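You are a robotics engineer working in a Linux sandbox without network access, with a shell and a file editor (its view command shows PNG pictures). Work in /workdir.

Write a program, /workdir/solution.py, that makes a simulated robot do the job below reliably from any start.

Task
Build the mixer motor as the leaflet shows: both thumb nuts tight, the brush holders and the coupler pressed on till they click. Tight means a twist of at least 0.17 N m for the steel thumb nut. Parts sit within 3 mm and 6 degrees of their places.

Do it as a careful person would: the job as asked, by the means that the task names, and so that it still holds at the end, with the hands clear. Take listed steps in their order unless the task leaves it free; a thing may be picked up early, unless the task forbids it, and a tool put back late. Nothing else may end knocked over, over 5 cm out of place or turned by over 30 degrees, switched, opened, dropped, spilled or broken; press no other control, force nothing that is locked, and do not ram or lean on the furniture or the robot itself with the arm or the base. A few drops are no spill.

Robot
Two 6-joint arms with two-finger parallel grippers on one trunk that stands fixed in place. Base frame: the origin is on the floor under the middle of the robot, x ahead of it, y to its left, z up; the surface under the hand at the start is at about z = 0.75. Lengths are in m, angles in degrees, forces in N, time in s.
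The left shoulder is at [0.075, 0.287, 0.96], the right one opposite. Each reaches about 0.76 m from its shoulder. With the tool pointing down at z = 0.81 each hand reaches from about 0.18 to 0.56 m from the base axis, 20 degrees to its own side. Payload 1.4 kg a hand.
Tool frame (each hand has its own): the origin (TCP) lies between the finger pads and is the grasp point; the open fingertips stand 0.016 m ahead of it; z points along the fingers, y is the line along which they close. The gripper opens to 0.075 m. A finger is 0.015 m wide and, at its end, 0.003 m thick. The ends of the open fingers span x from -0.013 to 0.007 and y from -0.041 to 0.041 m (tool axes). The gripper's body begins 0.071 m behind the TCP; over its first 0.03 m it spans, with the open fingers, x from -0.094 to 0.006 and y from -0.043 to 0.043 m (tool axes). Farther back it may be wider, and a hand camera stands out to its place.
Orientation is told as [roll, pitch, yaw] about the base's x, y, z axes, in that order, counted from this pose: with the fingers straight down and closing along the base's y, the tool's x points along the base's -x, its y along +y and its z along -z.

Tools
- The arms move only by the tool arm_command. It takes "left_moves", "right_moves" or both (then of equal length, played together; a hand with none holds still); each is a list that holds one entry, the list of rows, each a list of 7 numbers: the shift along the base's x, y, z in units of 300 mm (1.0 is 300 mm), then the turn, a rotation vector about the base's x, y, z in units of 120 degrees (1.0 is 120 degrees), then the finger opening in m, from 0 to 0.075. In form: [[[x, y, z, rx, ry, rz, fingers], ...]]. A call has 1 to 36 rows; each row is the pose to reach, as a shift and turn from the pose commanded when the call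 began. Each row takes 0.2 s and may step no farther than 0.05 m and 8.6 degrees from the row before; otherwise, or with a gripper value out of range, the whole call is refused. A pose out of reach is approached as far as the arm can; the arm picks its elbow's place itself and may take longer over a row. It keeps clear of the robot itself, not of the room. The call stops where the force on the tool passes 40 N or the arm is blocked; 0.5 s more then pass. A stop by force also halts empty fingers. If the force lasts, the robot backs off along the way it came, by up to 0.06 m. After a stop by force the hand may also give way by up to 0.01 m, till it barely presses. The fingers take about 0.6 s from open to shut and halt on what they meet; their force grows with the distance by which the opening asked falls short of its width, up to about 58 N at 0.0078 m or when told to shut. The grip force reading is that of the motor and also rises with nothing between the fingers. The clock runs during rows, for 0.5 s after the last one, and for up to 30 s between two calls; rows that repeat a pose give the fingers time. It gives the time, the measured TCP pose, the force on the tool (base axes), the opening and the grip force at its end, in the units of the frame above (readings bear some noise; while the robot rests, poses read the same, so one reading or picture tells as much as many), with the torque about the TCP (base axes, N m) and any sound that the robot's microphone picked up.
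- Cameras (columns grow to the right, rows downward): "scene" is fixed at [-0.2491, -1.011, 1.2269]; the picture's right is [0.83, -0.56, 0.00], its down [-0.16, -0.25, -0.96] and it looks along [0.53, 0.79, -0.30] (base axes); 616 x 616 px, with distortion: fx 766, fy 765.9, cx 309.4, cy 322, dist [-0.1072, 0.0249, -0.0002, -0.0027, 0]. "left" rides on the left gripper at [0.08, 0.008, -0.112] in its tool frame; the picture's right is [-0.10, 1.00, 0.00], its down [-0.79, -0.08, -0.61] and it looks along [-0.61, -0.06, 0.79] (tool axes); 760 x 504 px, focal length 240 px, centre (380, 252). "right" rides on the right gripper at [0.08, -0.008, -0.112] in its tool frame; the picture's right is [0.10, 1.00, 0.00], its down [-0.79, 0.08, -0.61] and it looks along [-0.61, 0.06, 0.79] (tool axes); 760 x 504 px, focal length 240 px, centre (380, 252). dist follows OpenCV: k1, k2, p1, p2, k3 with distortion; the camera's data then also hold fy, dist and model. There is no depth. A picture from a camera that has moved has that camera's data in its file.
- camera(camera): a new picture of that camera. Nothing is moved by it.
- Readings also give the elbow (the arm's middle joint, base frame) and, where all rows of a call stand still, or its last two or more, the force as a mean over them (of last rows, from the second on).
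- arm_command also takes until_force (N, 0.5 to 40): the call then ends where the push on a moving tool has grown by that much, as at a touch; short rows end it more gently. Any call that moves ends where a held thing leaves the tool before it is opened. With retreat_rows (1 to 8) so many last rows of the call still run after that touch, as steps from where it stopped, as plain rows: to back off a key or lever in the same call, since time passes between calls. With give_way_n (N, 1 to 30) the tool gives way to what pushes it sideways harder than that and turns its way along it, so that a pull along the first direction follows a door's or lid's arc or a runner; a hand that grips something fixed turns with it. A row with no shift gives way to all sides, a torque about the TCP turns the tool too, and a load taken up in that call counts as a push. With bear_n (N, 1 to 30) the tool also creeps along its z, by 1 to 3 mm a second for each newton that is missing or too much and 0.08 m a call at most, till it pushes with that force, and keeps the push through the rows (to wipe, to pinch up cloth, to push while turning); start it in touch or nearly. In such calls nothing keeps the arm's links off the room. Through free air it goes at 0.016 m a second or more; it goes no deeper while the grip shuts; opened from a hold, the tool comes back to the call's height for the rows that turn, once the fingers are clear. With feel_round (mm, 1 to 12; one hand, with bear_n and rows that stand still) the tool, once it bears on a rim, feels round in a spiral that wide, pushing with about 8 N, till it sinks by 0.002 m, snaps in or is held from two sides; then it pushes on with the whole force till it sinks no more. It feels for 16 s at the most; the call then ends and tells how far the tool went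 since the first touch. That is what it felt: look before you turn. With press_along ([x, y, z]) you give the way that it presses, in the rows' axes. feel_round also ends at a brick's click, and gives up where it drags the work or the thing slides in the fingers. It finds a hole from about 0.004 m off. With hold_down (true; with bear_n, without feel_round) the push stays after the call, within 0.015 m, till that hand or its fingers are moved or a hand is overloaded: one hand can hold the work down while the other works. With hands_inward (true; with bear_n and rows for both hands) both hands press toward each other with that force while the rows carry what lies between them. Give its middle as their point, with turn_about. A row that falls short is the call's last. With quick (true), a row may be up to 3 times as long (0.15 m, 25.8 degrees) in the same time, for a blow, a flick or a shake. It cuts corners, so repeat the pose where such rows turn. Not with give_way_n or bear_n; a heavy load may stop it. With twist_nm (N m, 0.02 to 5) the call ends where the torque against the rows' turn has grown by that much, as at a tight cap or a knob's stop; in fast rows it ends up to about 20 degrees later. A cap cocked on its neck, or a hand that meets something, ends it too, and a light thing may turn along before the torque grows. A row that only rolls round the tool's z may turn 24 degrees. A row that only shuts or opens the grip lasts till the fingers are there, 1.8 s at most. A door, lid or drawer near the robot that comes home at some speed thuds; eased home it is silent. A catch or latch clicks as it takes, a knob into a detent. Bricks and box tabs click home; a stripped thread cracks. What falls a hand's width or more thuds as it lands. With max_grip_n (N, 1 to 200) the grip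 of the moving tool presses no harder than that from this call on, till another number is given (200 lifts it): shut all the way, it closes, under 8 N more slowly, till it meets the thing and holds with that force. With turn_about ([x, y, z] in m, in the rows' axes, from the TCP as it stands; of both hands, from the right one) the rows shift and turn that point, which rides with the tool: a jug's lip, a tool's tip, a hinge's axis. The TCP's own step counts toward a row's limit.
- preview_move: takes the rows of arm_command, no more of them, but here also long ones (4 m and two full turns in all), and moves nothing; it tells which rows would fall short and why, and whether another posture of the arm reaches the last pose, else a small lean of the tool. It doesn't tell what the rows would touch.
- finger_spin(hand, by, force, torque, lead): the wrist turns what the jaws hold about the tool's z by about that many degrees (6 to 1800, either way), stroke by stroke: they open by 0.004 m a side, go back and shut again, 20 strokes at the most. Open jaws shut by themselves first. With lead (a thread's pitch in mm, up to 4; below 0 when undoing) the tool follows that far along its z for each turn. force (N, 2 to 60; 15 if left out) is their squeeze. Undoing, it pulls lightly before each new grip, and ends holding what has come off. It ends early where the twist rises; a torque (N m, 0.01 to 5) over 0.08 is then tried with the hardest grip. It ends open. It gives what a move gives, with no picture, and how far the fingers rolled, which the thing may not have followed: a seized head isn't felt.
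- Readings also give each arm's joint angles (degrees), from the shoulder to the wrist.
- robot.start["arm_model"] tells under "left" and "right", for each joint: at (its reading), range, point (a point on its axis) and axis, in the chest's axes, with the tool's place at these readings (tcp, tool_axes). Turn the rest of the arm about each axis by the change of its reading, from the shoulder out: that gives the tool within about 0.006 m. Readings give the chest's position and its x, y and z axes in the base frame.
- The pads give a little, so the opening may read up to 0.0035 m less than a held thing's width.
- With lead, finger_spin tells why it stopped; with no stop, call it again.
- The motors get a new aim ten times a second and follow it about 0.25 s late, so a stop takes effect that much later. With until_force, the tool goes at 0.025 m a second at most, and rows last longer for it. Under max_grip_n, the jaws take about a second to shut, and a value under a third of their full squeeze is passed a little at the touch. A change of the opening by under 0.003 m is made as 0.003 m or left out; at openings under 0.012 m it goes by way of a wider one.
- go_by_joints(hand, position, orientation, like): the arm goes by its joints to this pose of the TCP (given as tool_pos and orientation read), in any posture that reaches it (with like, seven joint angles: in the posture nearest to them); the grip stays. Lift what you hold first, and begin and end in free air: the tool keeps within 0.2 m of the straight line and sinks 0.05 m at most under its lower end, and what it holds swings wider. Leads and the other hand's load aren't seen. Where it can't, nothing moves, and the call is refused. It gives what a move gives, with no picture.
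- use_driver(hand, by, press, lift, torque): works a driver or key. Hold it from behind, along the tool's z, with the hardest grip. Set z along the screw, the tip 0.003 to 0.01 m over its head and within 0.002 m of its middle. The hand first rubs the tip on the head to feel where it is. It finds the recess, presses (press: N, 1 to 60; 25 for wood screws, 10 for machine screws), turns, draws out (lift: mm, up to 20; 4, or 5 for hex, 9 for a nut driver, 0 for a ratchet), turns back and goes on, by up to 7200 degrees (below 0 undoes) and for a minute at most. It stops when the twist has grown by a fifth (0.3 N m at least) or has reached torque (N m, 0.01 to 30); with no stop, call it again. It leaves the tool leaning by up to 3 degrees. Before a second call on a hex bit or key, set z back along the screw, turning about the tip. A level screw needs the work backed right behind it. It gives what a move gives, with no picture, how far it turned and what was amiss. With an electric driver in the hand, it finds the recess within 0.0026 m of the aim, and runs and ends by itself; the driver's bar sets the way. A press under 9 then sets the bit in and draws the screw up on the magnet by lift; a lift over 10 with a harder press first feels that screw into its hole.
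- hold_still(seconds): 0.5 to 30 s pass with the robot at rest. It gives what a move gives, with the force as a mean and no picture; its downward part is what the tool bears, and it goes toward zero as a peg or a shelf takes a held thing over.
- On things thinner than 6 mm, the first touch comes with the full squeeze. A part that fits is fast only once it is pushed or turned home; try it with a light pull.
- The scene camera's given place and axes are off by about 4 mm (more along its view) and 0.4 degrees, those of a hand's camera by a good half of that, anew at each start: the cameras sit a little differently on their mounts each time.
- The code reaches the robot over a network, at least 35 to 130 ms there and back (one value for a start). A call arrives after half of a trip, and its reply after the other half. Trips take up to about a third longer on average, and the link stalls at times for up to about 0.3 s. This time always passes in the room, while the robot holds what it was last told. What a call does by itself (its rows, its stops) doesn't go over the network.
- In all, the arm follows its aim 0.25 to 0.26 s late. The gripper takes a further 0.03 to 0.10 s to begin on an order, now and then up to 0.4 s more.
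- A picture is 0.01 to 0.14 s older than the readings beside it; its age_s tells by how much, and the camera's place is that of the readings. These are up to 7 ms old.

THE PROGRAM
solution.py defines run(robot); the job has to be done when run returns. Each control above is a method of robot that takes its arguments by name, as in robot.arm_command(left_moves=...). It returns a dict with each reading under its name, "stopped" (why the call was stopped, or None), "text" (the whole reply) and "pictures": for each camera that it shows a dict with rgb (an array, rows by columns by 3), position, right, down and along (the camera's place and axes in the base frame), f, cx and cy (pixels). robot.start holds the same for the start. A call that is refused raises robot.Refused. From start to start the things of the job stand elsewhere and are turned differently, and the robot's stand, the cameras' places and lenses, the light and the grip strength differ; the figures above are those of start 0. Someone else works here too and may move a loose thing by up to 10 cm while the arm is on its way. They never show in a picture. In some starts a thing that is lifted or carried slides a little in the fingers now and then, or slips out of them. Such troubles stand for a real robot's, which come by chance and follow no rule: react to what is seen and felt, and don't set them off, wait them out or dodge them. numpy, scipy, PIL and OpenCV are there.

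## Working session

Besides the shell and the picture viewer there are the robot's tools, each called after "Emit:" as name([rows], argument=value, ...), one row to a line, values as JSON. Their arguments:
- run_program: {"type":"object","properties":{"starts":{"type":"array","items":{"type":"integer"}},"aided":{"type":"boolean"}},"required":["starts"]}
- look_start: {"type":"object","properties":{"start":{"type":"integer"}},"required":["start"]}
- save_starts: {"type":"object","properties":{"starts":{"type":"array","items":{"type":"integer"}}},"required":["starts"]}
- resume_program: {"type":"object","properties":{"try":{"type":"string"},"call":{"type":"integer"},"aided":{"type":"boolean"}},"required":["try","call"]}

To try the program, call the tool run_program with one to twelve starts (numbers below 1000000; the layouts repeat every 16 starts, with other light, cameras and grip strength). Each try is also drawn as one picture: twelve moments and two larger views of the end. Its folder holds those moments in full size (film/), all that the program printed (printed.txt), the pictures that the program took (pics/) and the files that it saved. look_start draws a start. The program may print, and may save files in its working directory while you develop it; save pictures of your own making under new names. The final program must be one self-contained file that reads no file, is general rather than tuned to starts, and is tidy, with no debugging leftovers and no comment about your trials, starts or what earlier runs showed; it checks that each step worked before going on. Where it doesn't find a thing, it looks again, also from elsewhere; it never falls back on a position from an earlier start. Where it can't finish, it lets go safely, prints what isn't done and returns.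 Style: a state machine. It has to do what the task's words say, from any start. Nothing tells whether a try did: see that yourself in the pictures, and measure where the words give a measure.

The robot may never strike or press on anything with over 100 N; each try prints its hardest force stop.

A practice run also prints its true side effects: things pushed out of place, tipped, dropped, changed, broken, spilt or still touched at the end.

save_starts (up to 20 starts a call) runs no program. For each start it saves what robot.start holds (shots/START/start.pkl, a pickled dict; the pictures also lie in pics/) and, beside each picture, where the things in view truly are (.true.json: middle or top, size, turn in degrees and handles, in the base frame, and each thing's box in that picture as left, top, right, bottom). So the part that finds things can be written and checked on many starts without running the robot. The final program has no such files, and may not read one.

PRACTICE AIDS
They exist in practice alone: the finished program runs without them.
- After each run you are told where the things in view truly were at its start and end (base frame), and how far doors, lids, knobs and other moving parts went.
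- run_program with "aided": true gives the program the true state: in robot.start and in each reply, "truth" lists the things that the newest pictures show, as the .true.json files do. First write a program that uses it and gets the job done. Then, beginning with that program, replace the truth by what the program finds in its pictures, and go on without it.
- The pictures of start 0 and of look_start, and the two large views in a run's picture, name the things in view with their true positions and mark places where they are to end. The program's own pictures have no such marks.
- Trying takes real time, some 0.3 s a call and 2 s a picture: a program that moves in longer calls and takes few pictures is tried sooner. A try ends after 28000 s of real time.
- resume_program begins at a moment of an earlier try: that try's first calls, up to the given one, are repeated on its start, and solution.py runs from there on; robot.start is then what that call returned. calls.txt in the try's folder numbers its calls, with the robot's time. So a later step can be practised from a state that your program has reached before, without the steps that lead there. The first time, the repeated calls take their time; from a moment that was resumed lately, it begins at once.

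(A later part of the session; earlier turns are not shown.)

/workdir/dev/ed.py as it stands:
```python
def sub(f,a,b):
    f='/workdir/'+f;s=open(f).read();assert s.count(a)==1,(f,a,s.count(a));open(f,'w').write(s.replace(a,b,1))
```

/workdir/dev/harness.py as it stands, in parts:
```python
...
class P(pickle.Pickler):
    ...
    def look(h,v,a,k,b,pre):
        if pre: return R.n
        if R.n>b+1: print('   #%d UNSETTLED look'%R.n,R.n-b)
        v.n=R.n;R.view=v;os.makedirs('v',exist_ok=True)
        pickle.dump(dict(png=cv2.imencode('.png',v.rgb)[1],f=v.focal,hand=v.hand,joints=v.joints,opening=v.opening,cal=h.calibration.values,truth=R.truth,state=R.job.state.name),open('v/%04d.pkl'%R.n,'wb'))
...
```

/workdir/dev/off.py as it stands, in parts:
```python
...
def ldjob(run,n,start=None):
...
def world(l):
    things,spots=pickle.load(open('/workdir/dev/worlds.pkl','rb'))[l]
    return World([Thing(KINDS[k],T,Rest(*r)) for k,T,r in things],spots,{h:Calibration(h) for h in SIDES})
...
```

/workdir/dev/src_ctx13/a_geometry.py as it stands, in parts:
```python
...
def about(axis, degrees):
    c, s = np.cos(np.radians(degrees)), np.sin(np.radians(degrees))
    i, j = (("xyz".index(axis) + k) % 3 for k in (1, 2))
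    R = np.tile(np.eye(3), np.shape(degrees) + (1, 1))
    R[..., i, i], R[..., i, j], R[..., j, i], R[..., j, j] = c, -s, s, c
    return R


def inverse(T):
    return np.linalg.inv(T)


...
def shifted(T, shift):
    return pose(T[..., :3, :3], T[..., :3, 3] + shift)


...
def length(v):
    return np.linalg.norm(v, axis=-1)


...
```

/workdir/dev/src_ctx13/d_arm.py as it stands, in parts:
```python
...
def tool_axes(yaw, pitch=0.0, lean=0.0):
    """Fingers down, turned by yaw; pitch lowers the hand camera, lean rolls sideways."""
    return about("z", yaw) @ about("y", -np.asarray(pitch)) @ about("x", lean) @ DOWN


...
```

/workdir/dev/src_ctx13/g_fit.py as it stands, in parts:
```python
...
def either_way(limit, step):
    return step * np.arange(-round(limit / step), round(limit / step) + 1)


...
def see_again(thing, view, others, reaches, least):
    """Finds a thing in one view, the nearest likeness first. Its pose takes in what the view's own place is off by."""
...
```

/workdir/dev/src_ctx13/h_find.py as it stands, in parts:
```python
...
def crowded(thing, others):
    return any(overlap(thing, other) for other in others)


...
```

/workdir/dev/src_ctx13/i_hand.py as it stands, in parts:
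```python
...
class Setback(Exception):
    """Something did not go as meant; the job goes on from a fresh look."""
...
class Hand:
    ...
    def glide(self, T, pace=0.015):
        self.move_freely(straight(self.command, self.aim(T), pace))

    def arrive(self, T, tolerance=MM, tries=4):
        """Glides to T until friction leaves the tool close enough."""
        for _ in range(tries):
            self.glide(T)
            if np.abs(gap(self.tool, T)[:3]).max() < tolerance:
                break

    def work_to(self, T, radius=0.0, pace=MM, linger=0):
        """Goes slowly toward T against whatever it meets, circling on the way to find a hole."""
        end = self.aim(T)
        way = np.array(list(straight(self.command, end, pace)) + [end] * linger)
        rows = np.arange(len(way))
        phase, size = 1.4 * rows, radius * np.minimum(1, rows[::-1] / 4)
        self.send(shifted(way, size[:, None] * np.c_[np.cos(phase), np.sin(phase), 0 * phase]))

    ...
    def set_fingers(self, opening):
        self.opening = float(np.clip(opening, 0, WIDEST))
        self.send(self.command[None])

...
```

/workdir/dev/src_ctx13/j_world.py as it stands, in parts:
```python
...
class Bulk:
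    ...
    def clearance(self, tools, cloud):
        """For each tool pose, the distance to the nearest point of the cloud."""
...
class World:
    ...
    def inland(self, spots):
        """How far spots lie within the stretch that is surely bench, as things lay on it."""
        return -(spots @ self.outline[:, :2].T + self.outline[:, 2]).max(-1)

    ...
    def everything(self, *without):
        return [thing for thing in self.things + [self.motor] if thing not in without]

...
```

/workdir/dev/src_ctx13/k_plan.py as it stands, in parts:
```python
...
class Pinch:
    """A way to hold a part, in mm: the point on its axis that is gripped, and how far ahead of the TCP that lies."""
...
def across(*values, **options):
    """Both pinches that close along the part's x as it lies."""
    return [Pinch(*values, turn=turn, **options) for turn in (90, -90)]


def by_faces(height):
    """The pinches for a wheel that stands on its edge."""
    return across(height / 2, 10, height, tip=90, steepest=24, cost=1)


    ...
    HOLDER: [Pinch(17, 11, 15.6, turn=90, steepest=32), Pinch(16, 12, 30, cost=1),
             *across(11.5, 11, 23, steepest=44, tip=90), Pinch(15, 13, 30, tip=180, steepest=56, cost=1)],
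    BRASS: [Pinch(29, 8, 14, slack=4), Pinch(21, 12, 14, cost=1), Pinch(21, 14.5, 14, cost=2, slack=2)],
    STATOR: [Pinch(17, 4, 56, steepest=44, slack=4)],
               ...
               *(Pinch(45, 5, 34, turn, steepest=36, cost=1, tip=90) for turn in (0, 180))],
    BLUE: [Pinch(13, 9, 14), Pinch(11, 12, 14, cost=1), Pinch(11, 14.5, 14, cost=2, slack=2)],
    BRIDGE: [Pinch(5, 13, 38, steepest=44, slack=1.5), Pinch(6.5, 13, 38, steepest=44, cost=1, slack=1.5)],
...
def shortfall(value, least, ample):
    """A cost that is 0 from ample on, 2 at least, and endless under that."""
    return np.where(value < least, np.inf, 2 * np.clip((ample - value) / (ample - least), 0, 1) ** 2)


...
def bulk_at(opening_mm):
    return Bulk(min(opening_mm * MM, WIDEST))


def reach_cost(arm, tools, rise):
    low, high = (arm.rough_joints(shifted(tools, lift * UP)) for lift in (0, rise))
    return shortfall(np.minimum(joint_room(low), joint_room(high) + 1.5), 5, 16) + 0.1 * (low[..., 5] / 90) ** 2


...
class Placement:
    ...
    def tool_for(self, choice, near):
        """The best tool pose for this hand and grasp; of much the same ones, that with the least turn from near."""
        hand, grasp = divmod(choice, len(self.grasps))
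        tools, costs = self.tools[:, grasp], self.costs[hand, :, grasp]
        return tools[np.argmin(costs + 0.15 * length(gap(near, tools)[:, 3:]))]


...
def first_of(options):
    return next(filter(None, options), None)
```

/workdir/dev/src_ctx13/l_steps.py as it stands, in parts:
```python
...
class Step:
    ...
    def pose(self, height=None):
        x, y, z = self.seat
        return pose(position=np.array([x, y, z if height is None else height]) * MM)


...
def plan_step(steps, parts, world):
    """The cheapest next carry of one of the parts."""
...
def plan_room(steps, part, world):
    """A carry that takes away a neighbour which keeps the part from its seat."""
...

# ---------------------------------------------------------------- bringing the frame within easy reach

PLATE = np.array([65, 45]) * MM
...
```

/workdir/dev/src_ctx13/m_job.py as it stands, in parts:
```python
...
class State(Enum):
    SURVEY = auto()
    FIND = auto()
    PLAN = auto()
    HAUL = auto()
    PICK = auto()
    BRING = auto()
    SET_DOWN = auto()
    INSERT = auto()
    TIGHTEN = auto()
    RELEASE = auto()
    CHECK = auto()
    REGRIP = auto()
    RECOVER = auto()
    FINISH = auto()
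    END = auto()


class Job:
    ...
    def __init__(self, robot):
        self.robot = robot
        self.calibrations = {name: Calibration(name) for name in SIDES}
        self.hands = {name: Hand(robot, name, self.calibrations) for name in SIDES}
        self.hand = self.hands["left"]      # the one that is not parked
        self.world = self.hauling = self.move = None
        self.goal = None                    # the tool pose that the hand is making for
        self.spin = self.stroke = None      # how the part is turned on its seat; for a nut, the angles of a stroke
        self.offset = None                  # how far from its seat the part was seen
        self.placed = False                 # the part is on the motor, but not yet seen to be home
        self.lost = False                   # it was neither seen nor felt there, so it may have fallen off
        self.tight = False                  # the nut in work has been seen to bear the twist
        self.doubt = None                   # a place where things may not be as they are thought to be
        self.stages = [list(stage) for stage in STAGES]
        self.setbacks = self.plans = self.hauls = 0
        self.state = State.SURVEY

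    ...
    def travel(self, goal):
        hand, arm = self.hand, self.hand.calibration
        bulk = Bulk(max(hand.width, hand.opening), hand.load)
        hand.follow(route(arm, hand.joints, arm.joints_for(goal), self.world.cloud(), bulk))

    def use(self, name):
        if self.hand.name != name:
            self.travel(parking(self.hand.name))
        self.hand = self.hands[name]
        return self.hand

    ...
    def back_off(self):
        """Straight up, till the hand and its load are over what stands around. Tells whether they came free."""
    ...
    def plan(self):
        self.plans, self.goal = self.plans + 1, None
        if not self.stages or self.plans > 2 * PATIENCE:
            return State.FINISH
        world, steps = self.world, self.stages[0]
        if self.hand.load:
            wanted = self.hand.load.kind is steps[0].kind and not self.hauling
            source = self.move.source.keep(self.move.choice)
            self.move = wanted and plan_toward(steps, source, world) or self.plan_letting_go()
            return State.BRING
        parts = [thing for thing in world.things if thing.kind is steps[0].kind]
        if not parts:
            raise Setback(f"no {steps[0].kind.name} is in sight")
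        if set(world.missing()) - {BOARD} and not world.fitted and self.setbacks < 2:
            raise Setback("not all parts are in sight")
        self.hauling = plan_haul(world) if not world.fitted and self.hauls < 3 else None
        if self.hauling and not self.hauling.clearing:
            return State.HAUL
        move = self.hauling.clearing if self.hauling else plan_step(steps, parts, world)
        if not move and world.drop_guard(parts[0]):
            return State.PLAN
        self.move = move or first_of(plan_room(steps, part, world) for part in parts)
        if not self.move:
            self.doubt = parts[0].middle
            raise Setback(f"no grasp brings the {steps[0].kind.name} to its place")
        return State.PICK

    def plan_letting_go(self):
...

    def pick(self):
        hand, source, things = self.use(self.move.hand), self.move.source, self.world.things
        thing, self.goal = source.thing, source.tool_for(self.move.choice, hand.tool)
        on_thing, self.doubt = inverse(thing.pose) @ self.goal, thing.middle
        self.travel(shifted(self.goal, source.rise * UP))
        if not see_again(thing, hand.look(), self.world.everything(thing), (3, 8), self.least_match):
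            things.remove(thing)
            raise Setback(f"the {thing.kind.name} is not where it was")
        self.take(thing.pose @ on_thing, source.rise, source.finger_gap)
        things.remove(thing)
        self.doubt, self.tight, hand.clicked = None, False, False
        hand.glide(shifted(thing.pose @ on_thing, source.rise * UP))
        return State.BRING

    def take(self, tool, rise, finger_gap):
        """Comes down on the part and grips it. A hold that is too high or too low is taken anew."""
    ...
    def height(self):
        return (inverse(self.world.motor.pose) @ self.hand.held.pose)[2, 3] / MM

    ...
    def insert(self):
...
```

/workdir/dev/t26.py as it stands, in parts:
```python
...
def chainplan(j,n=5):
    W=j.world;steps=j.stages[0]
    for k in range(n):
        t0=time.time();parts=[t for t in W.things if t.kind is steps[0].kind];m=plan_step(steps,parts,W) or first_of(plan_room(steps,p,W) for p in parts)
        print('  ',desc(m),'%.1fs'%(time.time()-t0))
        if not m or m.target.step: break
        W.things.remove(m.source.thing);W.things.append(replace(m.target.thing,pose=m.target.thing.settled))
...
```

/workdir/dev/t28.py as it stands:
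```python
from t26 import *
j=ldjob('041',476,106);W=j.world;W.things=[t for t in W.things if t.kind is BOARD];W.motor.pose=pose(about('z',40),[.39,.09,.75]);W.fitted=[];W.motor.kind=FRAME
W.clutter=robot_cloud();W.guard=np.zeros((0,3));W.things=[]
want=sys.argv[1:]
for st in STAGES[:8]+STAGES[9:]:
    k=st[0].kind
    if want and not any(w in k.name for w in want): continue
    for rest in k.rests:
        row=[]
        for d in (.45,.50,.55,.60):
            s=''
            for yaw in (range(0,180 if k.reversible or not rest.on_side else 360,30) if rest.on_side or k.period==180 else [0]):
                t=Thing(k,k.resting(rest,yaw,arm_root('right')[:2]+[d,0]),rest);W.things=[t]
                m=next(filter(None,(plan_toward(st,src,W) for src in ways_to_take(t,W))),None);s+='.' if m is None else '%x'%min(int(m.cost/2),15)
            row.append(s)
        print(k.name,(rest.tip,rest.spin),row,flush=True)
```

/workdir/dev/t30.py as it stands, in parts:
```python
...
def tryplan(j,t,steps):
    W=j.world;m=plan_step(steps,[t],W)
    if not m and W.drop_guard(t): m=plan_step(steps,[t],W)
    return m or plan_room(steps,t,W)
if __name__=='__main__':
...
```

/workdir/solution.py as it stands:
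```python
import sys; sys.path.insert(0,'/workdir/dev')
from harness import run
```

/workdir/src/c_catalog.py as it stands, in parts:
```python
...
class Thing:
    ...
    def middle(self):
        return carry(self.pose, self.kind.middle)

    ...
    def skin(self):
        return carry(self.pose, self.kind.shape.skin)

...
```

```bash
cd /workdir && python3 - <<'E'
import sys; sys.path.insert(0,'dev')
from ed import sub
sub('src/k_plan.py','''def by_faces(height):
    """The pinches for a wheel that stands on its edge."""
    return across(height / 2, 10, height, tip=90, steepest=24, cost=1)
''','''def by_faces(height, depth=10, steepest=24):
    """The pinches along the axis of a round part that lies on its side."""
    return across(height / 2, depth, height, tip=90, steepest=steepest, cost=1)
''')
sub('src/k_plan.py','''             *across(11.5, 11, 23, steepest=44, tip=90), Pinch(15, 13, 30, tip=180, steepest=56, cost=1)],''','''             *across(11.5, 11, 23, steepest=44, tip=90), Pinch(15, 13, 30, tip=180, steepest=56, cost=1),
             Pinch(16, 13, 15.6, turn=90, steepest=66, cost=3)],''')
sub('src/k_plan.py','''Pinch(21, 14.5, 14, cost=2, slack=2)],''','''Pinch(21, 14.5, 14, cost=2, slack=2),
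            *by_faces(38, 13, 44)],''')
sub('src/k_plan.py','''Pinch(11, 14.5, 14, cost=2, slack=2)],''','''Pinch(11, 14.5, 14, cost=2, slack=2), *by_faces(20, 13, 44)],''')
E
cd dev; python3 - <<'E'
from t26 import *
j=ldjob('041',476,106);chainplan(j)
E
(timeout 560 python3 t28.py pillar > c1.txt &  timeout 560 python3 t28.py holder > c2.txt; wait); cat c1.txt c2.txt;  python3 t30.py 16 55 69 113 124 153 177 191 194 330 307 364 375
```

```text
   blue pillar right pitch 0 pinch 3 cost 13.0 (array([ 0.52, -0.09,  0.76]), Rest(tip=90, lift=7, spin=0)) -> (array([ 0.39, -0.33,  0.76]), Rest(tip=90, lift=7, spin=0), array([-0.87, -0.5 ,  0.  ])) 1.8s
   blue pillar right pitch -44 pinch 2 cost 7.9 (array([ 0.39, -0.33,  0.76]), Rest(tip=90, lift=7, spin=0)) -> (-40, 0, 72) 1.5s
brass pillar (0, 0) ['0', '0', '0', '1']
brass pillar (90, 0) ['333433', '333433', '333633', '334743']
blue pillar (0, 0) ['0', '0', '0', '1']
blue pillar (90, 0) ['333433', '333433', '333633', '334743']
brush holder (90, 0) ['777566665577', '778666666687', '998866666888', '99a9666669a9']
brush holder (0, 0) ['112221', '122222', '333332', '443334']
brush holder (180, 0) ['eeccce', 'eeccce', 'ffc.cf', 'ffc.cf']
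brush holder (55, 90) ['655333333355', '666333333366', '..7.33333...', '....33333...']
16 NONE bearing (90, 13) [0.32 0.09] axis [0.99 0.14] in frame [-6. 59.] reach 0.33 fitted 12 5s None
55 OK brush holder (55, 19.3) [ 0.33 -0.09] axis [ 0.02 -0.82] in frame [53. 43.] reach 0.35 fitted 1 6s 5.2
69 NONE brush holder (180, 23) [ 0.58 -0.12] axis [ 0. -0.] in frame [-157.   67.] reach 0.55 fitted 1 15s None
113 NONE brush holder (55, 5.3) [0.44 0.14] axis [ 0.36 -0.74] in frame [-23. -62.] reach 0.41 fitted 1 10s None
124 OK brass pillar (90, 21) [0.42 0.08] axis [ 0.93 -0.37] in frame [ 23. -10.] reach 0.42 fitted 3 7s 16.0
153 OK brush holder (55, 5.3) [0.5  0.27] axis [ 0.78 -0.25] in frame [-232. -103.] reach 0.44 fitted 1 1s 12.0
177 NONE blue pillar (0, 0) [ 0.51 -0.22] axis [0. 0.] in frame [-142. -230.] reach 0.46 fitted 7 7s None
191 NONE brush holder (55, 5.3) [0.32 0.07] axis [-0.31 -0.76] in frame [-1. 59.] reach 0.34 fitted 2 11s None
194 NONE blue pillar (90, 21) [0.44 0.03] axis [ 0.96 -0.27] in frame [ 29. -16.] reach 0.46 fitted 8 9s None
330 OK brush holder (55, 5.3) [ 0.44 -0.26] axis [0.81 0.1 ] in frame [-251. -221.] reach 0.39 fitted 1 1s 10.3
307 NONE brush holder (180, 23) [ 0.29 -0.12] axis [0. 0.] in frame [-1. 57.] reach 0.29 fitted 2 16s None
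364 NONE brush holder (90, 21.9) [0.41 0.04] axis [0.92 0.38] in frame [23.  5.] reach 0.44 fitted 1 9s None
375 NONE brush holder (90, 7.9) [0.36 0.04] axis [0.85 0.53] in frame [-3. 59.] reach 0.40 fitted 1 12s None
```

```bash
cd /workdir && python3 - <<'E'
import sys; sys.path.insert(0,'dev')
from ed import sub
sub('src/l_steps.py','''# ---------------------------------------------------------------- bringing the frame within easy reach
''','''# ---------------------------------------------------------------- freeing a part that cannot be gripped

FORK = 6        # mm, the opening of the fingers while they push
FORK_TILTS = np.array(list(product((0, 180), (-20, 0, 20, 40), either_way(30, 15))))      # yaw, pitch and lean


@dataclass
class Shove:
    """Pushing a part over the bench with the fingertips."""
    hand: str
    part: Thing
    tool: np.ndarray            # where the fingers come down
    shift: np.ndarray
    cost: float


def fork_behind(part, bearing):
    """Tool poses with the fingertips low behind the part, to push it this way."""
    way, axes = about("z", bearing)[:, 0], tool_axes(*(FORK_TILTS + [bearing, 0, 0]).T)
    tips = part.middle + way * (((part.skin - part.middle) @ way).min() - 0.012)
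    tools = pose(axes, tips - 0.016 * axes[..., 2])
    return shifted(tools, np.outer(part.skin[:, 2].min() - BENCH + 2.5 * MM - bulk_at(FORK).height(tools), UP))


def possible_shoves(part, world):
    """For each free way of the part, the hand and the tool pose that push it there best."""
    bases = [thing for thing in world.everything() if thing.kind.name in LEDGES]
    cloud, loose, bulk = world.cloud(part), cKDTree(world.cloud(part, *bases)), bulk_at(FORK)
    for bearing, distance in product(range(0, 360, 15), (0.05, 0.09)):
        shift, tools = distance * about("z", bearing)[:, 0], fork_behind(part, bearing)
        way = [replace(part, pose=shifted(part.pose, share * shift)) for share in (0.3, 0.55, 0.8, 1)]
        if (any(crowded(moved, bases) or loose.query(moved.skin)[0].min() < 0.01 for moved in way)
                or world.inland(way[-1].middle[:2]) < min(world.inland(part.middle[:2]), 0.01)):
            continue
        costs = np.array([reach_cost(arm, tools, 0.04) + reach_cost(arm, shifted(tools, shift), 0.04)
                          for arm in world.arms.values()]) + (length(FORK_TILTS[:, 1:]) / 28) ** 2 + 20 * distance
        for step, points in ((0, part.skin), (0, cloud), (0.025 * UP, cloud), (shift / 2, cloud), (shift, cloud)):
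            free = np.isfinite(costs).any(0)
            if free.any():
                costs[:, free] += shortfall(bulk.clearance(shifted(tools[free], step), points), 2 * MM, 6 * MM)
        hand, best = np.unravel_index(np.argmin(costs), costs.shape)
        if np.isfinite(costs[hand, best]):
            yield Shove(list(SIDES)[hand], part, tools[best], shift, costs[hand, best])


def plan_shove(steps, part, world):
    """The best shove after which the part can be taken to its seat."""
    after, drop = copy(world), (part.skin[:, 2].min() - BENCH) * UP
    after.things = [thing for thing in world.things if thing is not part]
    for shove in sorted(possible_shoves(part, world), key=lambda shove: shove.cost)[:8]:
        moved = replace(part, pose=shifted(part.pose, shove.shift - drop))
        if not crowded(moved, after.everything()) and plan_step(steps, [moved], after):
            return shove
    return None


# ---------------------------------------------------------------- bringing the frame within easy reach
''')
sub('src/m_job.py','''    HAUL = auto()
''','''    HAUL = auto()
    SHOVE = auto()
''')
sub('src/m_job.py','self.world = self.hauling = self.move = None','self.world = self.hauling = self.shoving = self.move = None')
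sub('src/m_job.py','''        if not self.move:
            self.doubt = parts[0].middle
            raise Setback(f"no grasp brings the {steps[0].kind.name} to its place")
        return State.PICK
''','''        if self.move:
            return State.PICK
        self.shoving = first_of(plan_shove(steps, part, world) for part in parts)
        if self.shoving:
            return State.SHOVE
        self.doubt = parts[0].middle
        raise Setback(f"no grasp brings the {steps[0].kind.name} to its place")
''')
sub('src/m_job.py','''    def pick(self):
        hand, source, things = self.use(self.move.hand), self.move.source, self.world.things
        thing, self.goal = source.thing, source.tool_for(self.move.choice, hand.tool)
        on_thing, self.doubt = inverse(thing.pose) @ self.goal, thing.middle
        self.travel(shifted(self.goal, source.rise * UP))
        if not see_again(thing, hand.look(), self.world.everything(thing), (3, 8), self.least_match):
            things.remove(thing)
            raise Setback(f"the {thing.kind.name} is not where it was")
        self.take(thing.pose @ on_thing, source.rise, source.finger_gap)
        things.remove(thing)
        self.doubt, self.tight, hand.clicked = None, False, False
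        hand.glide(shifted(thing.pose @ on_thing, source.rise * UP))
        return State.BRING
''','''    def hover(self, thing, tool, rise):
        """Goes to over a tool pose at a thing and looks. Returns that pose, set right by where the thing shows."""
        on_thing, self.goal, self.doubt = inverse(thing.pose) @ tool, tool, thing.middle
        self.travel(shifted(tool, rise * UP))
        if not see_again(thing, self.hand.look(), self.world.everything(thing), (3, 8), self.least_match):
            self.world.things.remove(thing)
            raise Setback(f"the {thing.kind.name} is not where it was")
        return thing.pose @ on_thing

    def shove(self):
        """Pushes a part to where it can be gripped; it is then looked for anew."""
        hand, part, shift = self.use(self.shoving.hand), self.shoving.part, self.shoving.shift
        hand.set_fingers(FORK * MM)
        tool = self.hover(part, self.shoving.tool, 0.04)
        hand.arrive(shifted(tool, 0.016 * UP), 2 * MM, 2)
        hand.arrive(tool)
        self.world.things.remove(part)
        self.doubt = part.middle + shift
        for share in (1, 0.9):
            hand.work_to(shifted(tool, share * shift), pace=3 * MM)
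        self.back_off()
        hand.set_fingers(0.03)
        return State.FIND

    def pick(self):
        hand, source = self.use(self.move.hand), self.move.source
        tool = self.hover(source.thing, source.tool_for(self.move.choice, hand.tool), source.rise)
        self.take(tool, source.rise, source.finger_gap)
        self.world.things.remove(source.thing)
        self.doubt, self.tight, hand.clicked = None, False, False
        hand.glide(shifted(tool, source.rise * UP))
        return State.BRING
''')
sub('dev/t30.py','''    return m or plan_room(steps,t,W)''','''    m=m or plan_room(steps,t,W)
    if not m:
        t0=time.time();m=plan_shove(steps,t,W);print('   shove %.0fs'%(time.time()-t0),m and (m.hand,m.shift,m.tool[:3,2]))
    return m''')
E
cd dev; (python3 t30.py 16 69 113 177 191 194 204 > c1.txt & python3 t30.py 217 226 296 307 364 369 375 >c2.txt; wait); cat c1.txt c2.txt
```

```text
   shove 3s ('left', array([0.03, 0.04, 0.  ]), array([ 0.22, -0.13, -0.97]))
16 OK bearing (90, 13) [0.32 0.09] axis [0.99 0.14] in frame [-6. 59.] reach 0.33 fitted 12 9s 1.4
   shove 6s ('right', array([ 0.01, -0.05,  0.  ]), array([ 0.25,  0.07, -0.97]))
69 OK brush holder (180, 23) [ 0.58 -0.12] axis [ 0. -0.] in frame [-157.   67.] reach 0.55 fitted 1 23s 1.5
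   shove 2s ('left', array([-0.04,  0.02,  0.  ]), array([ 0.,  0., -1.]))
113 OK brush holder (55, 5.3) [0.44 0.14] axis [ 0.36 -0.74] in frame [-23. -62.] reach 0.41 fitted 1 13s 1.0
   shove 0s None
177 NONE blue pillar (0, 0) [ 0.51 -0.22] axis [0. 0.] in frame [-142. -230.] reach 0.46 fitted 7 7s None
   shove 4s ('left', array([-0.04, -0.04,  0.  ]), array([ 0.14, -0.56, -0.81]))
191 OK brush holder (55, 5.3) [0.32 0.07] axis [-0.31 -0.76] in frame [-1. 59.] reach 0.34 fitted 2 15s 5.1
   shove 0s None
194 NONE blue pillar (90, 21) [0.44 0.03] axis [ 0.96 -0.27] in frame [ 29. -16.] reach 0.46 fitted 8 10s None
   shove 1s None
204 NONE thumb nut (90, 26.5) [0.41 0.08] axis [0.93 0.36] in frame [ 29. -27.] reach 0.41 fitted 11 8s None
   shove 0s None
217 NONE thumb nut (0, 14) [ 0.4 -0. ] axis [0. 0.] in frame [-28. -12.] reach 0.45 fitted 11 9s None
   shove 0s None
226 NONE bridge (0, 0) [0.35 0.13] axis [0. 0.] in frame [30. 70.] reach 0.34 fitted 9 4s None
   shove 0s None
296 NONE thumb nut (90, 26.5) [ 0.44 -0.11] axis [-0.71  0.7 ] in frame [-24.  31.] reach 0.43 fitted 11 6s None
   shove 2s None
307 NONE brush holder (180, 23) [ 0.29 -0.12] axis [0. 0.] in frame [-1. 57.] reach 0.29 fitted 2 18s None
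   shove 0s None
364 NONE brush holder (90, 21.9) [0.41 0.04] axis [0.92 0.38] in frame [23.  5.] reach 0.44 fitted 1 9s None
   shove 0s ('left', array([0.04, 0.02, 0.  ]), array([ 0.,  0., -1.]))
369 OK stator (0, 0) [ 0.4  -0.05] axis [0. 0.] in frame [37. 80.] reach 0.42 fitted 5 3s 1.3
   shove 0s None
375 NONE brush holder (90, 7.9) [0.36 0.04] axis [0.85 0.53] in frame [-3. 59.] reach 0.40 fitted 1 11s None
```

```bash
cd /workdir; ls; ls dev | head -100; wc -l src/*.py; cat dev/cfg.py; cat dev/build.py
```

```text
dev
pics
runs
shots
solution.py
src
start0
__pycache__
build.py
c1.txt
c2.txt
cfg.py
cfg_drop.py
cfg_normal.py
cfg_seek.py
collect.py
dims.py
ed.py
exp_k.py
gates.py
gt.py
harness.py
last.png
lastpics.py
layouts.png
layouts.py
leaflet.png
lib.py
meas.py
mkworlds.py
model_test.py
mv.py
off.py
sfm.py
solution_040.py
src_ctx10
src_ctx13
src_ctx5
src_ctx6
src_ctx7
src_ctx8
src_ctx9
stub.py
sum.py
t1.py
t10.py
t11.py
t12.py
t13.py
t14.py
t15.py
t16.py
t17.py
t18.py
t19.py
t2.py
t20.py
t21.py
t22.py
t23.py
t24.py
t25.py
t26.py
t27.py
t28.py
t29.py
t3.py
t30.py
t4.py
t5.py
t6.py
t7.py
t8.py
t9.py
tile.py
top.png
worlds.pkl
    97 src/a_geometry.py
   128 src/b_shape.py
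   175 src/c_catalog.py
   136 src/d_arm.py
   123 src/e_view.py
   113 src/f_calibrate.py
   164 src/g_fit.py
   165 src/h_find.py
   208 src/i_hand.py
   186 src/j_world.py
   255 src/k_plan.py
   290 src/l_steps.py
   541 src/m_job.py
  2581 total
def hook(job,R): return R.t>2600
import glob,sys
def source(): return ''.join(open(f).read() for f in sorted(glob.glob('/workdir/src/*.py')))
def load(ns):
    for f in sorted(glob.glob('/workdir/src/*.py')): exec(compile(open(f).read(),f,'exec'),ns)
if __name__=='__main__': open('/workdir/solution.py','w').write(source())
```

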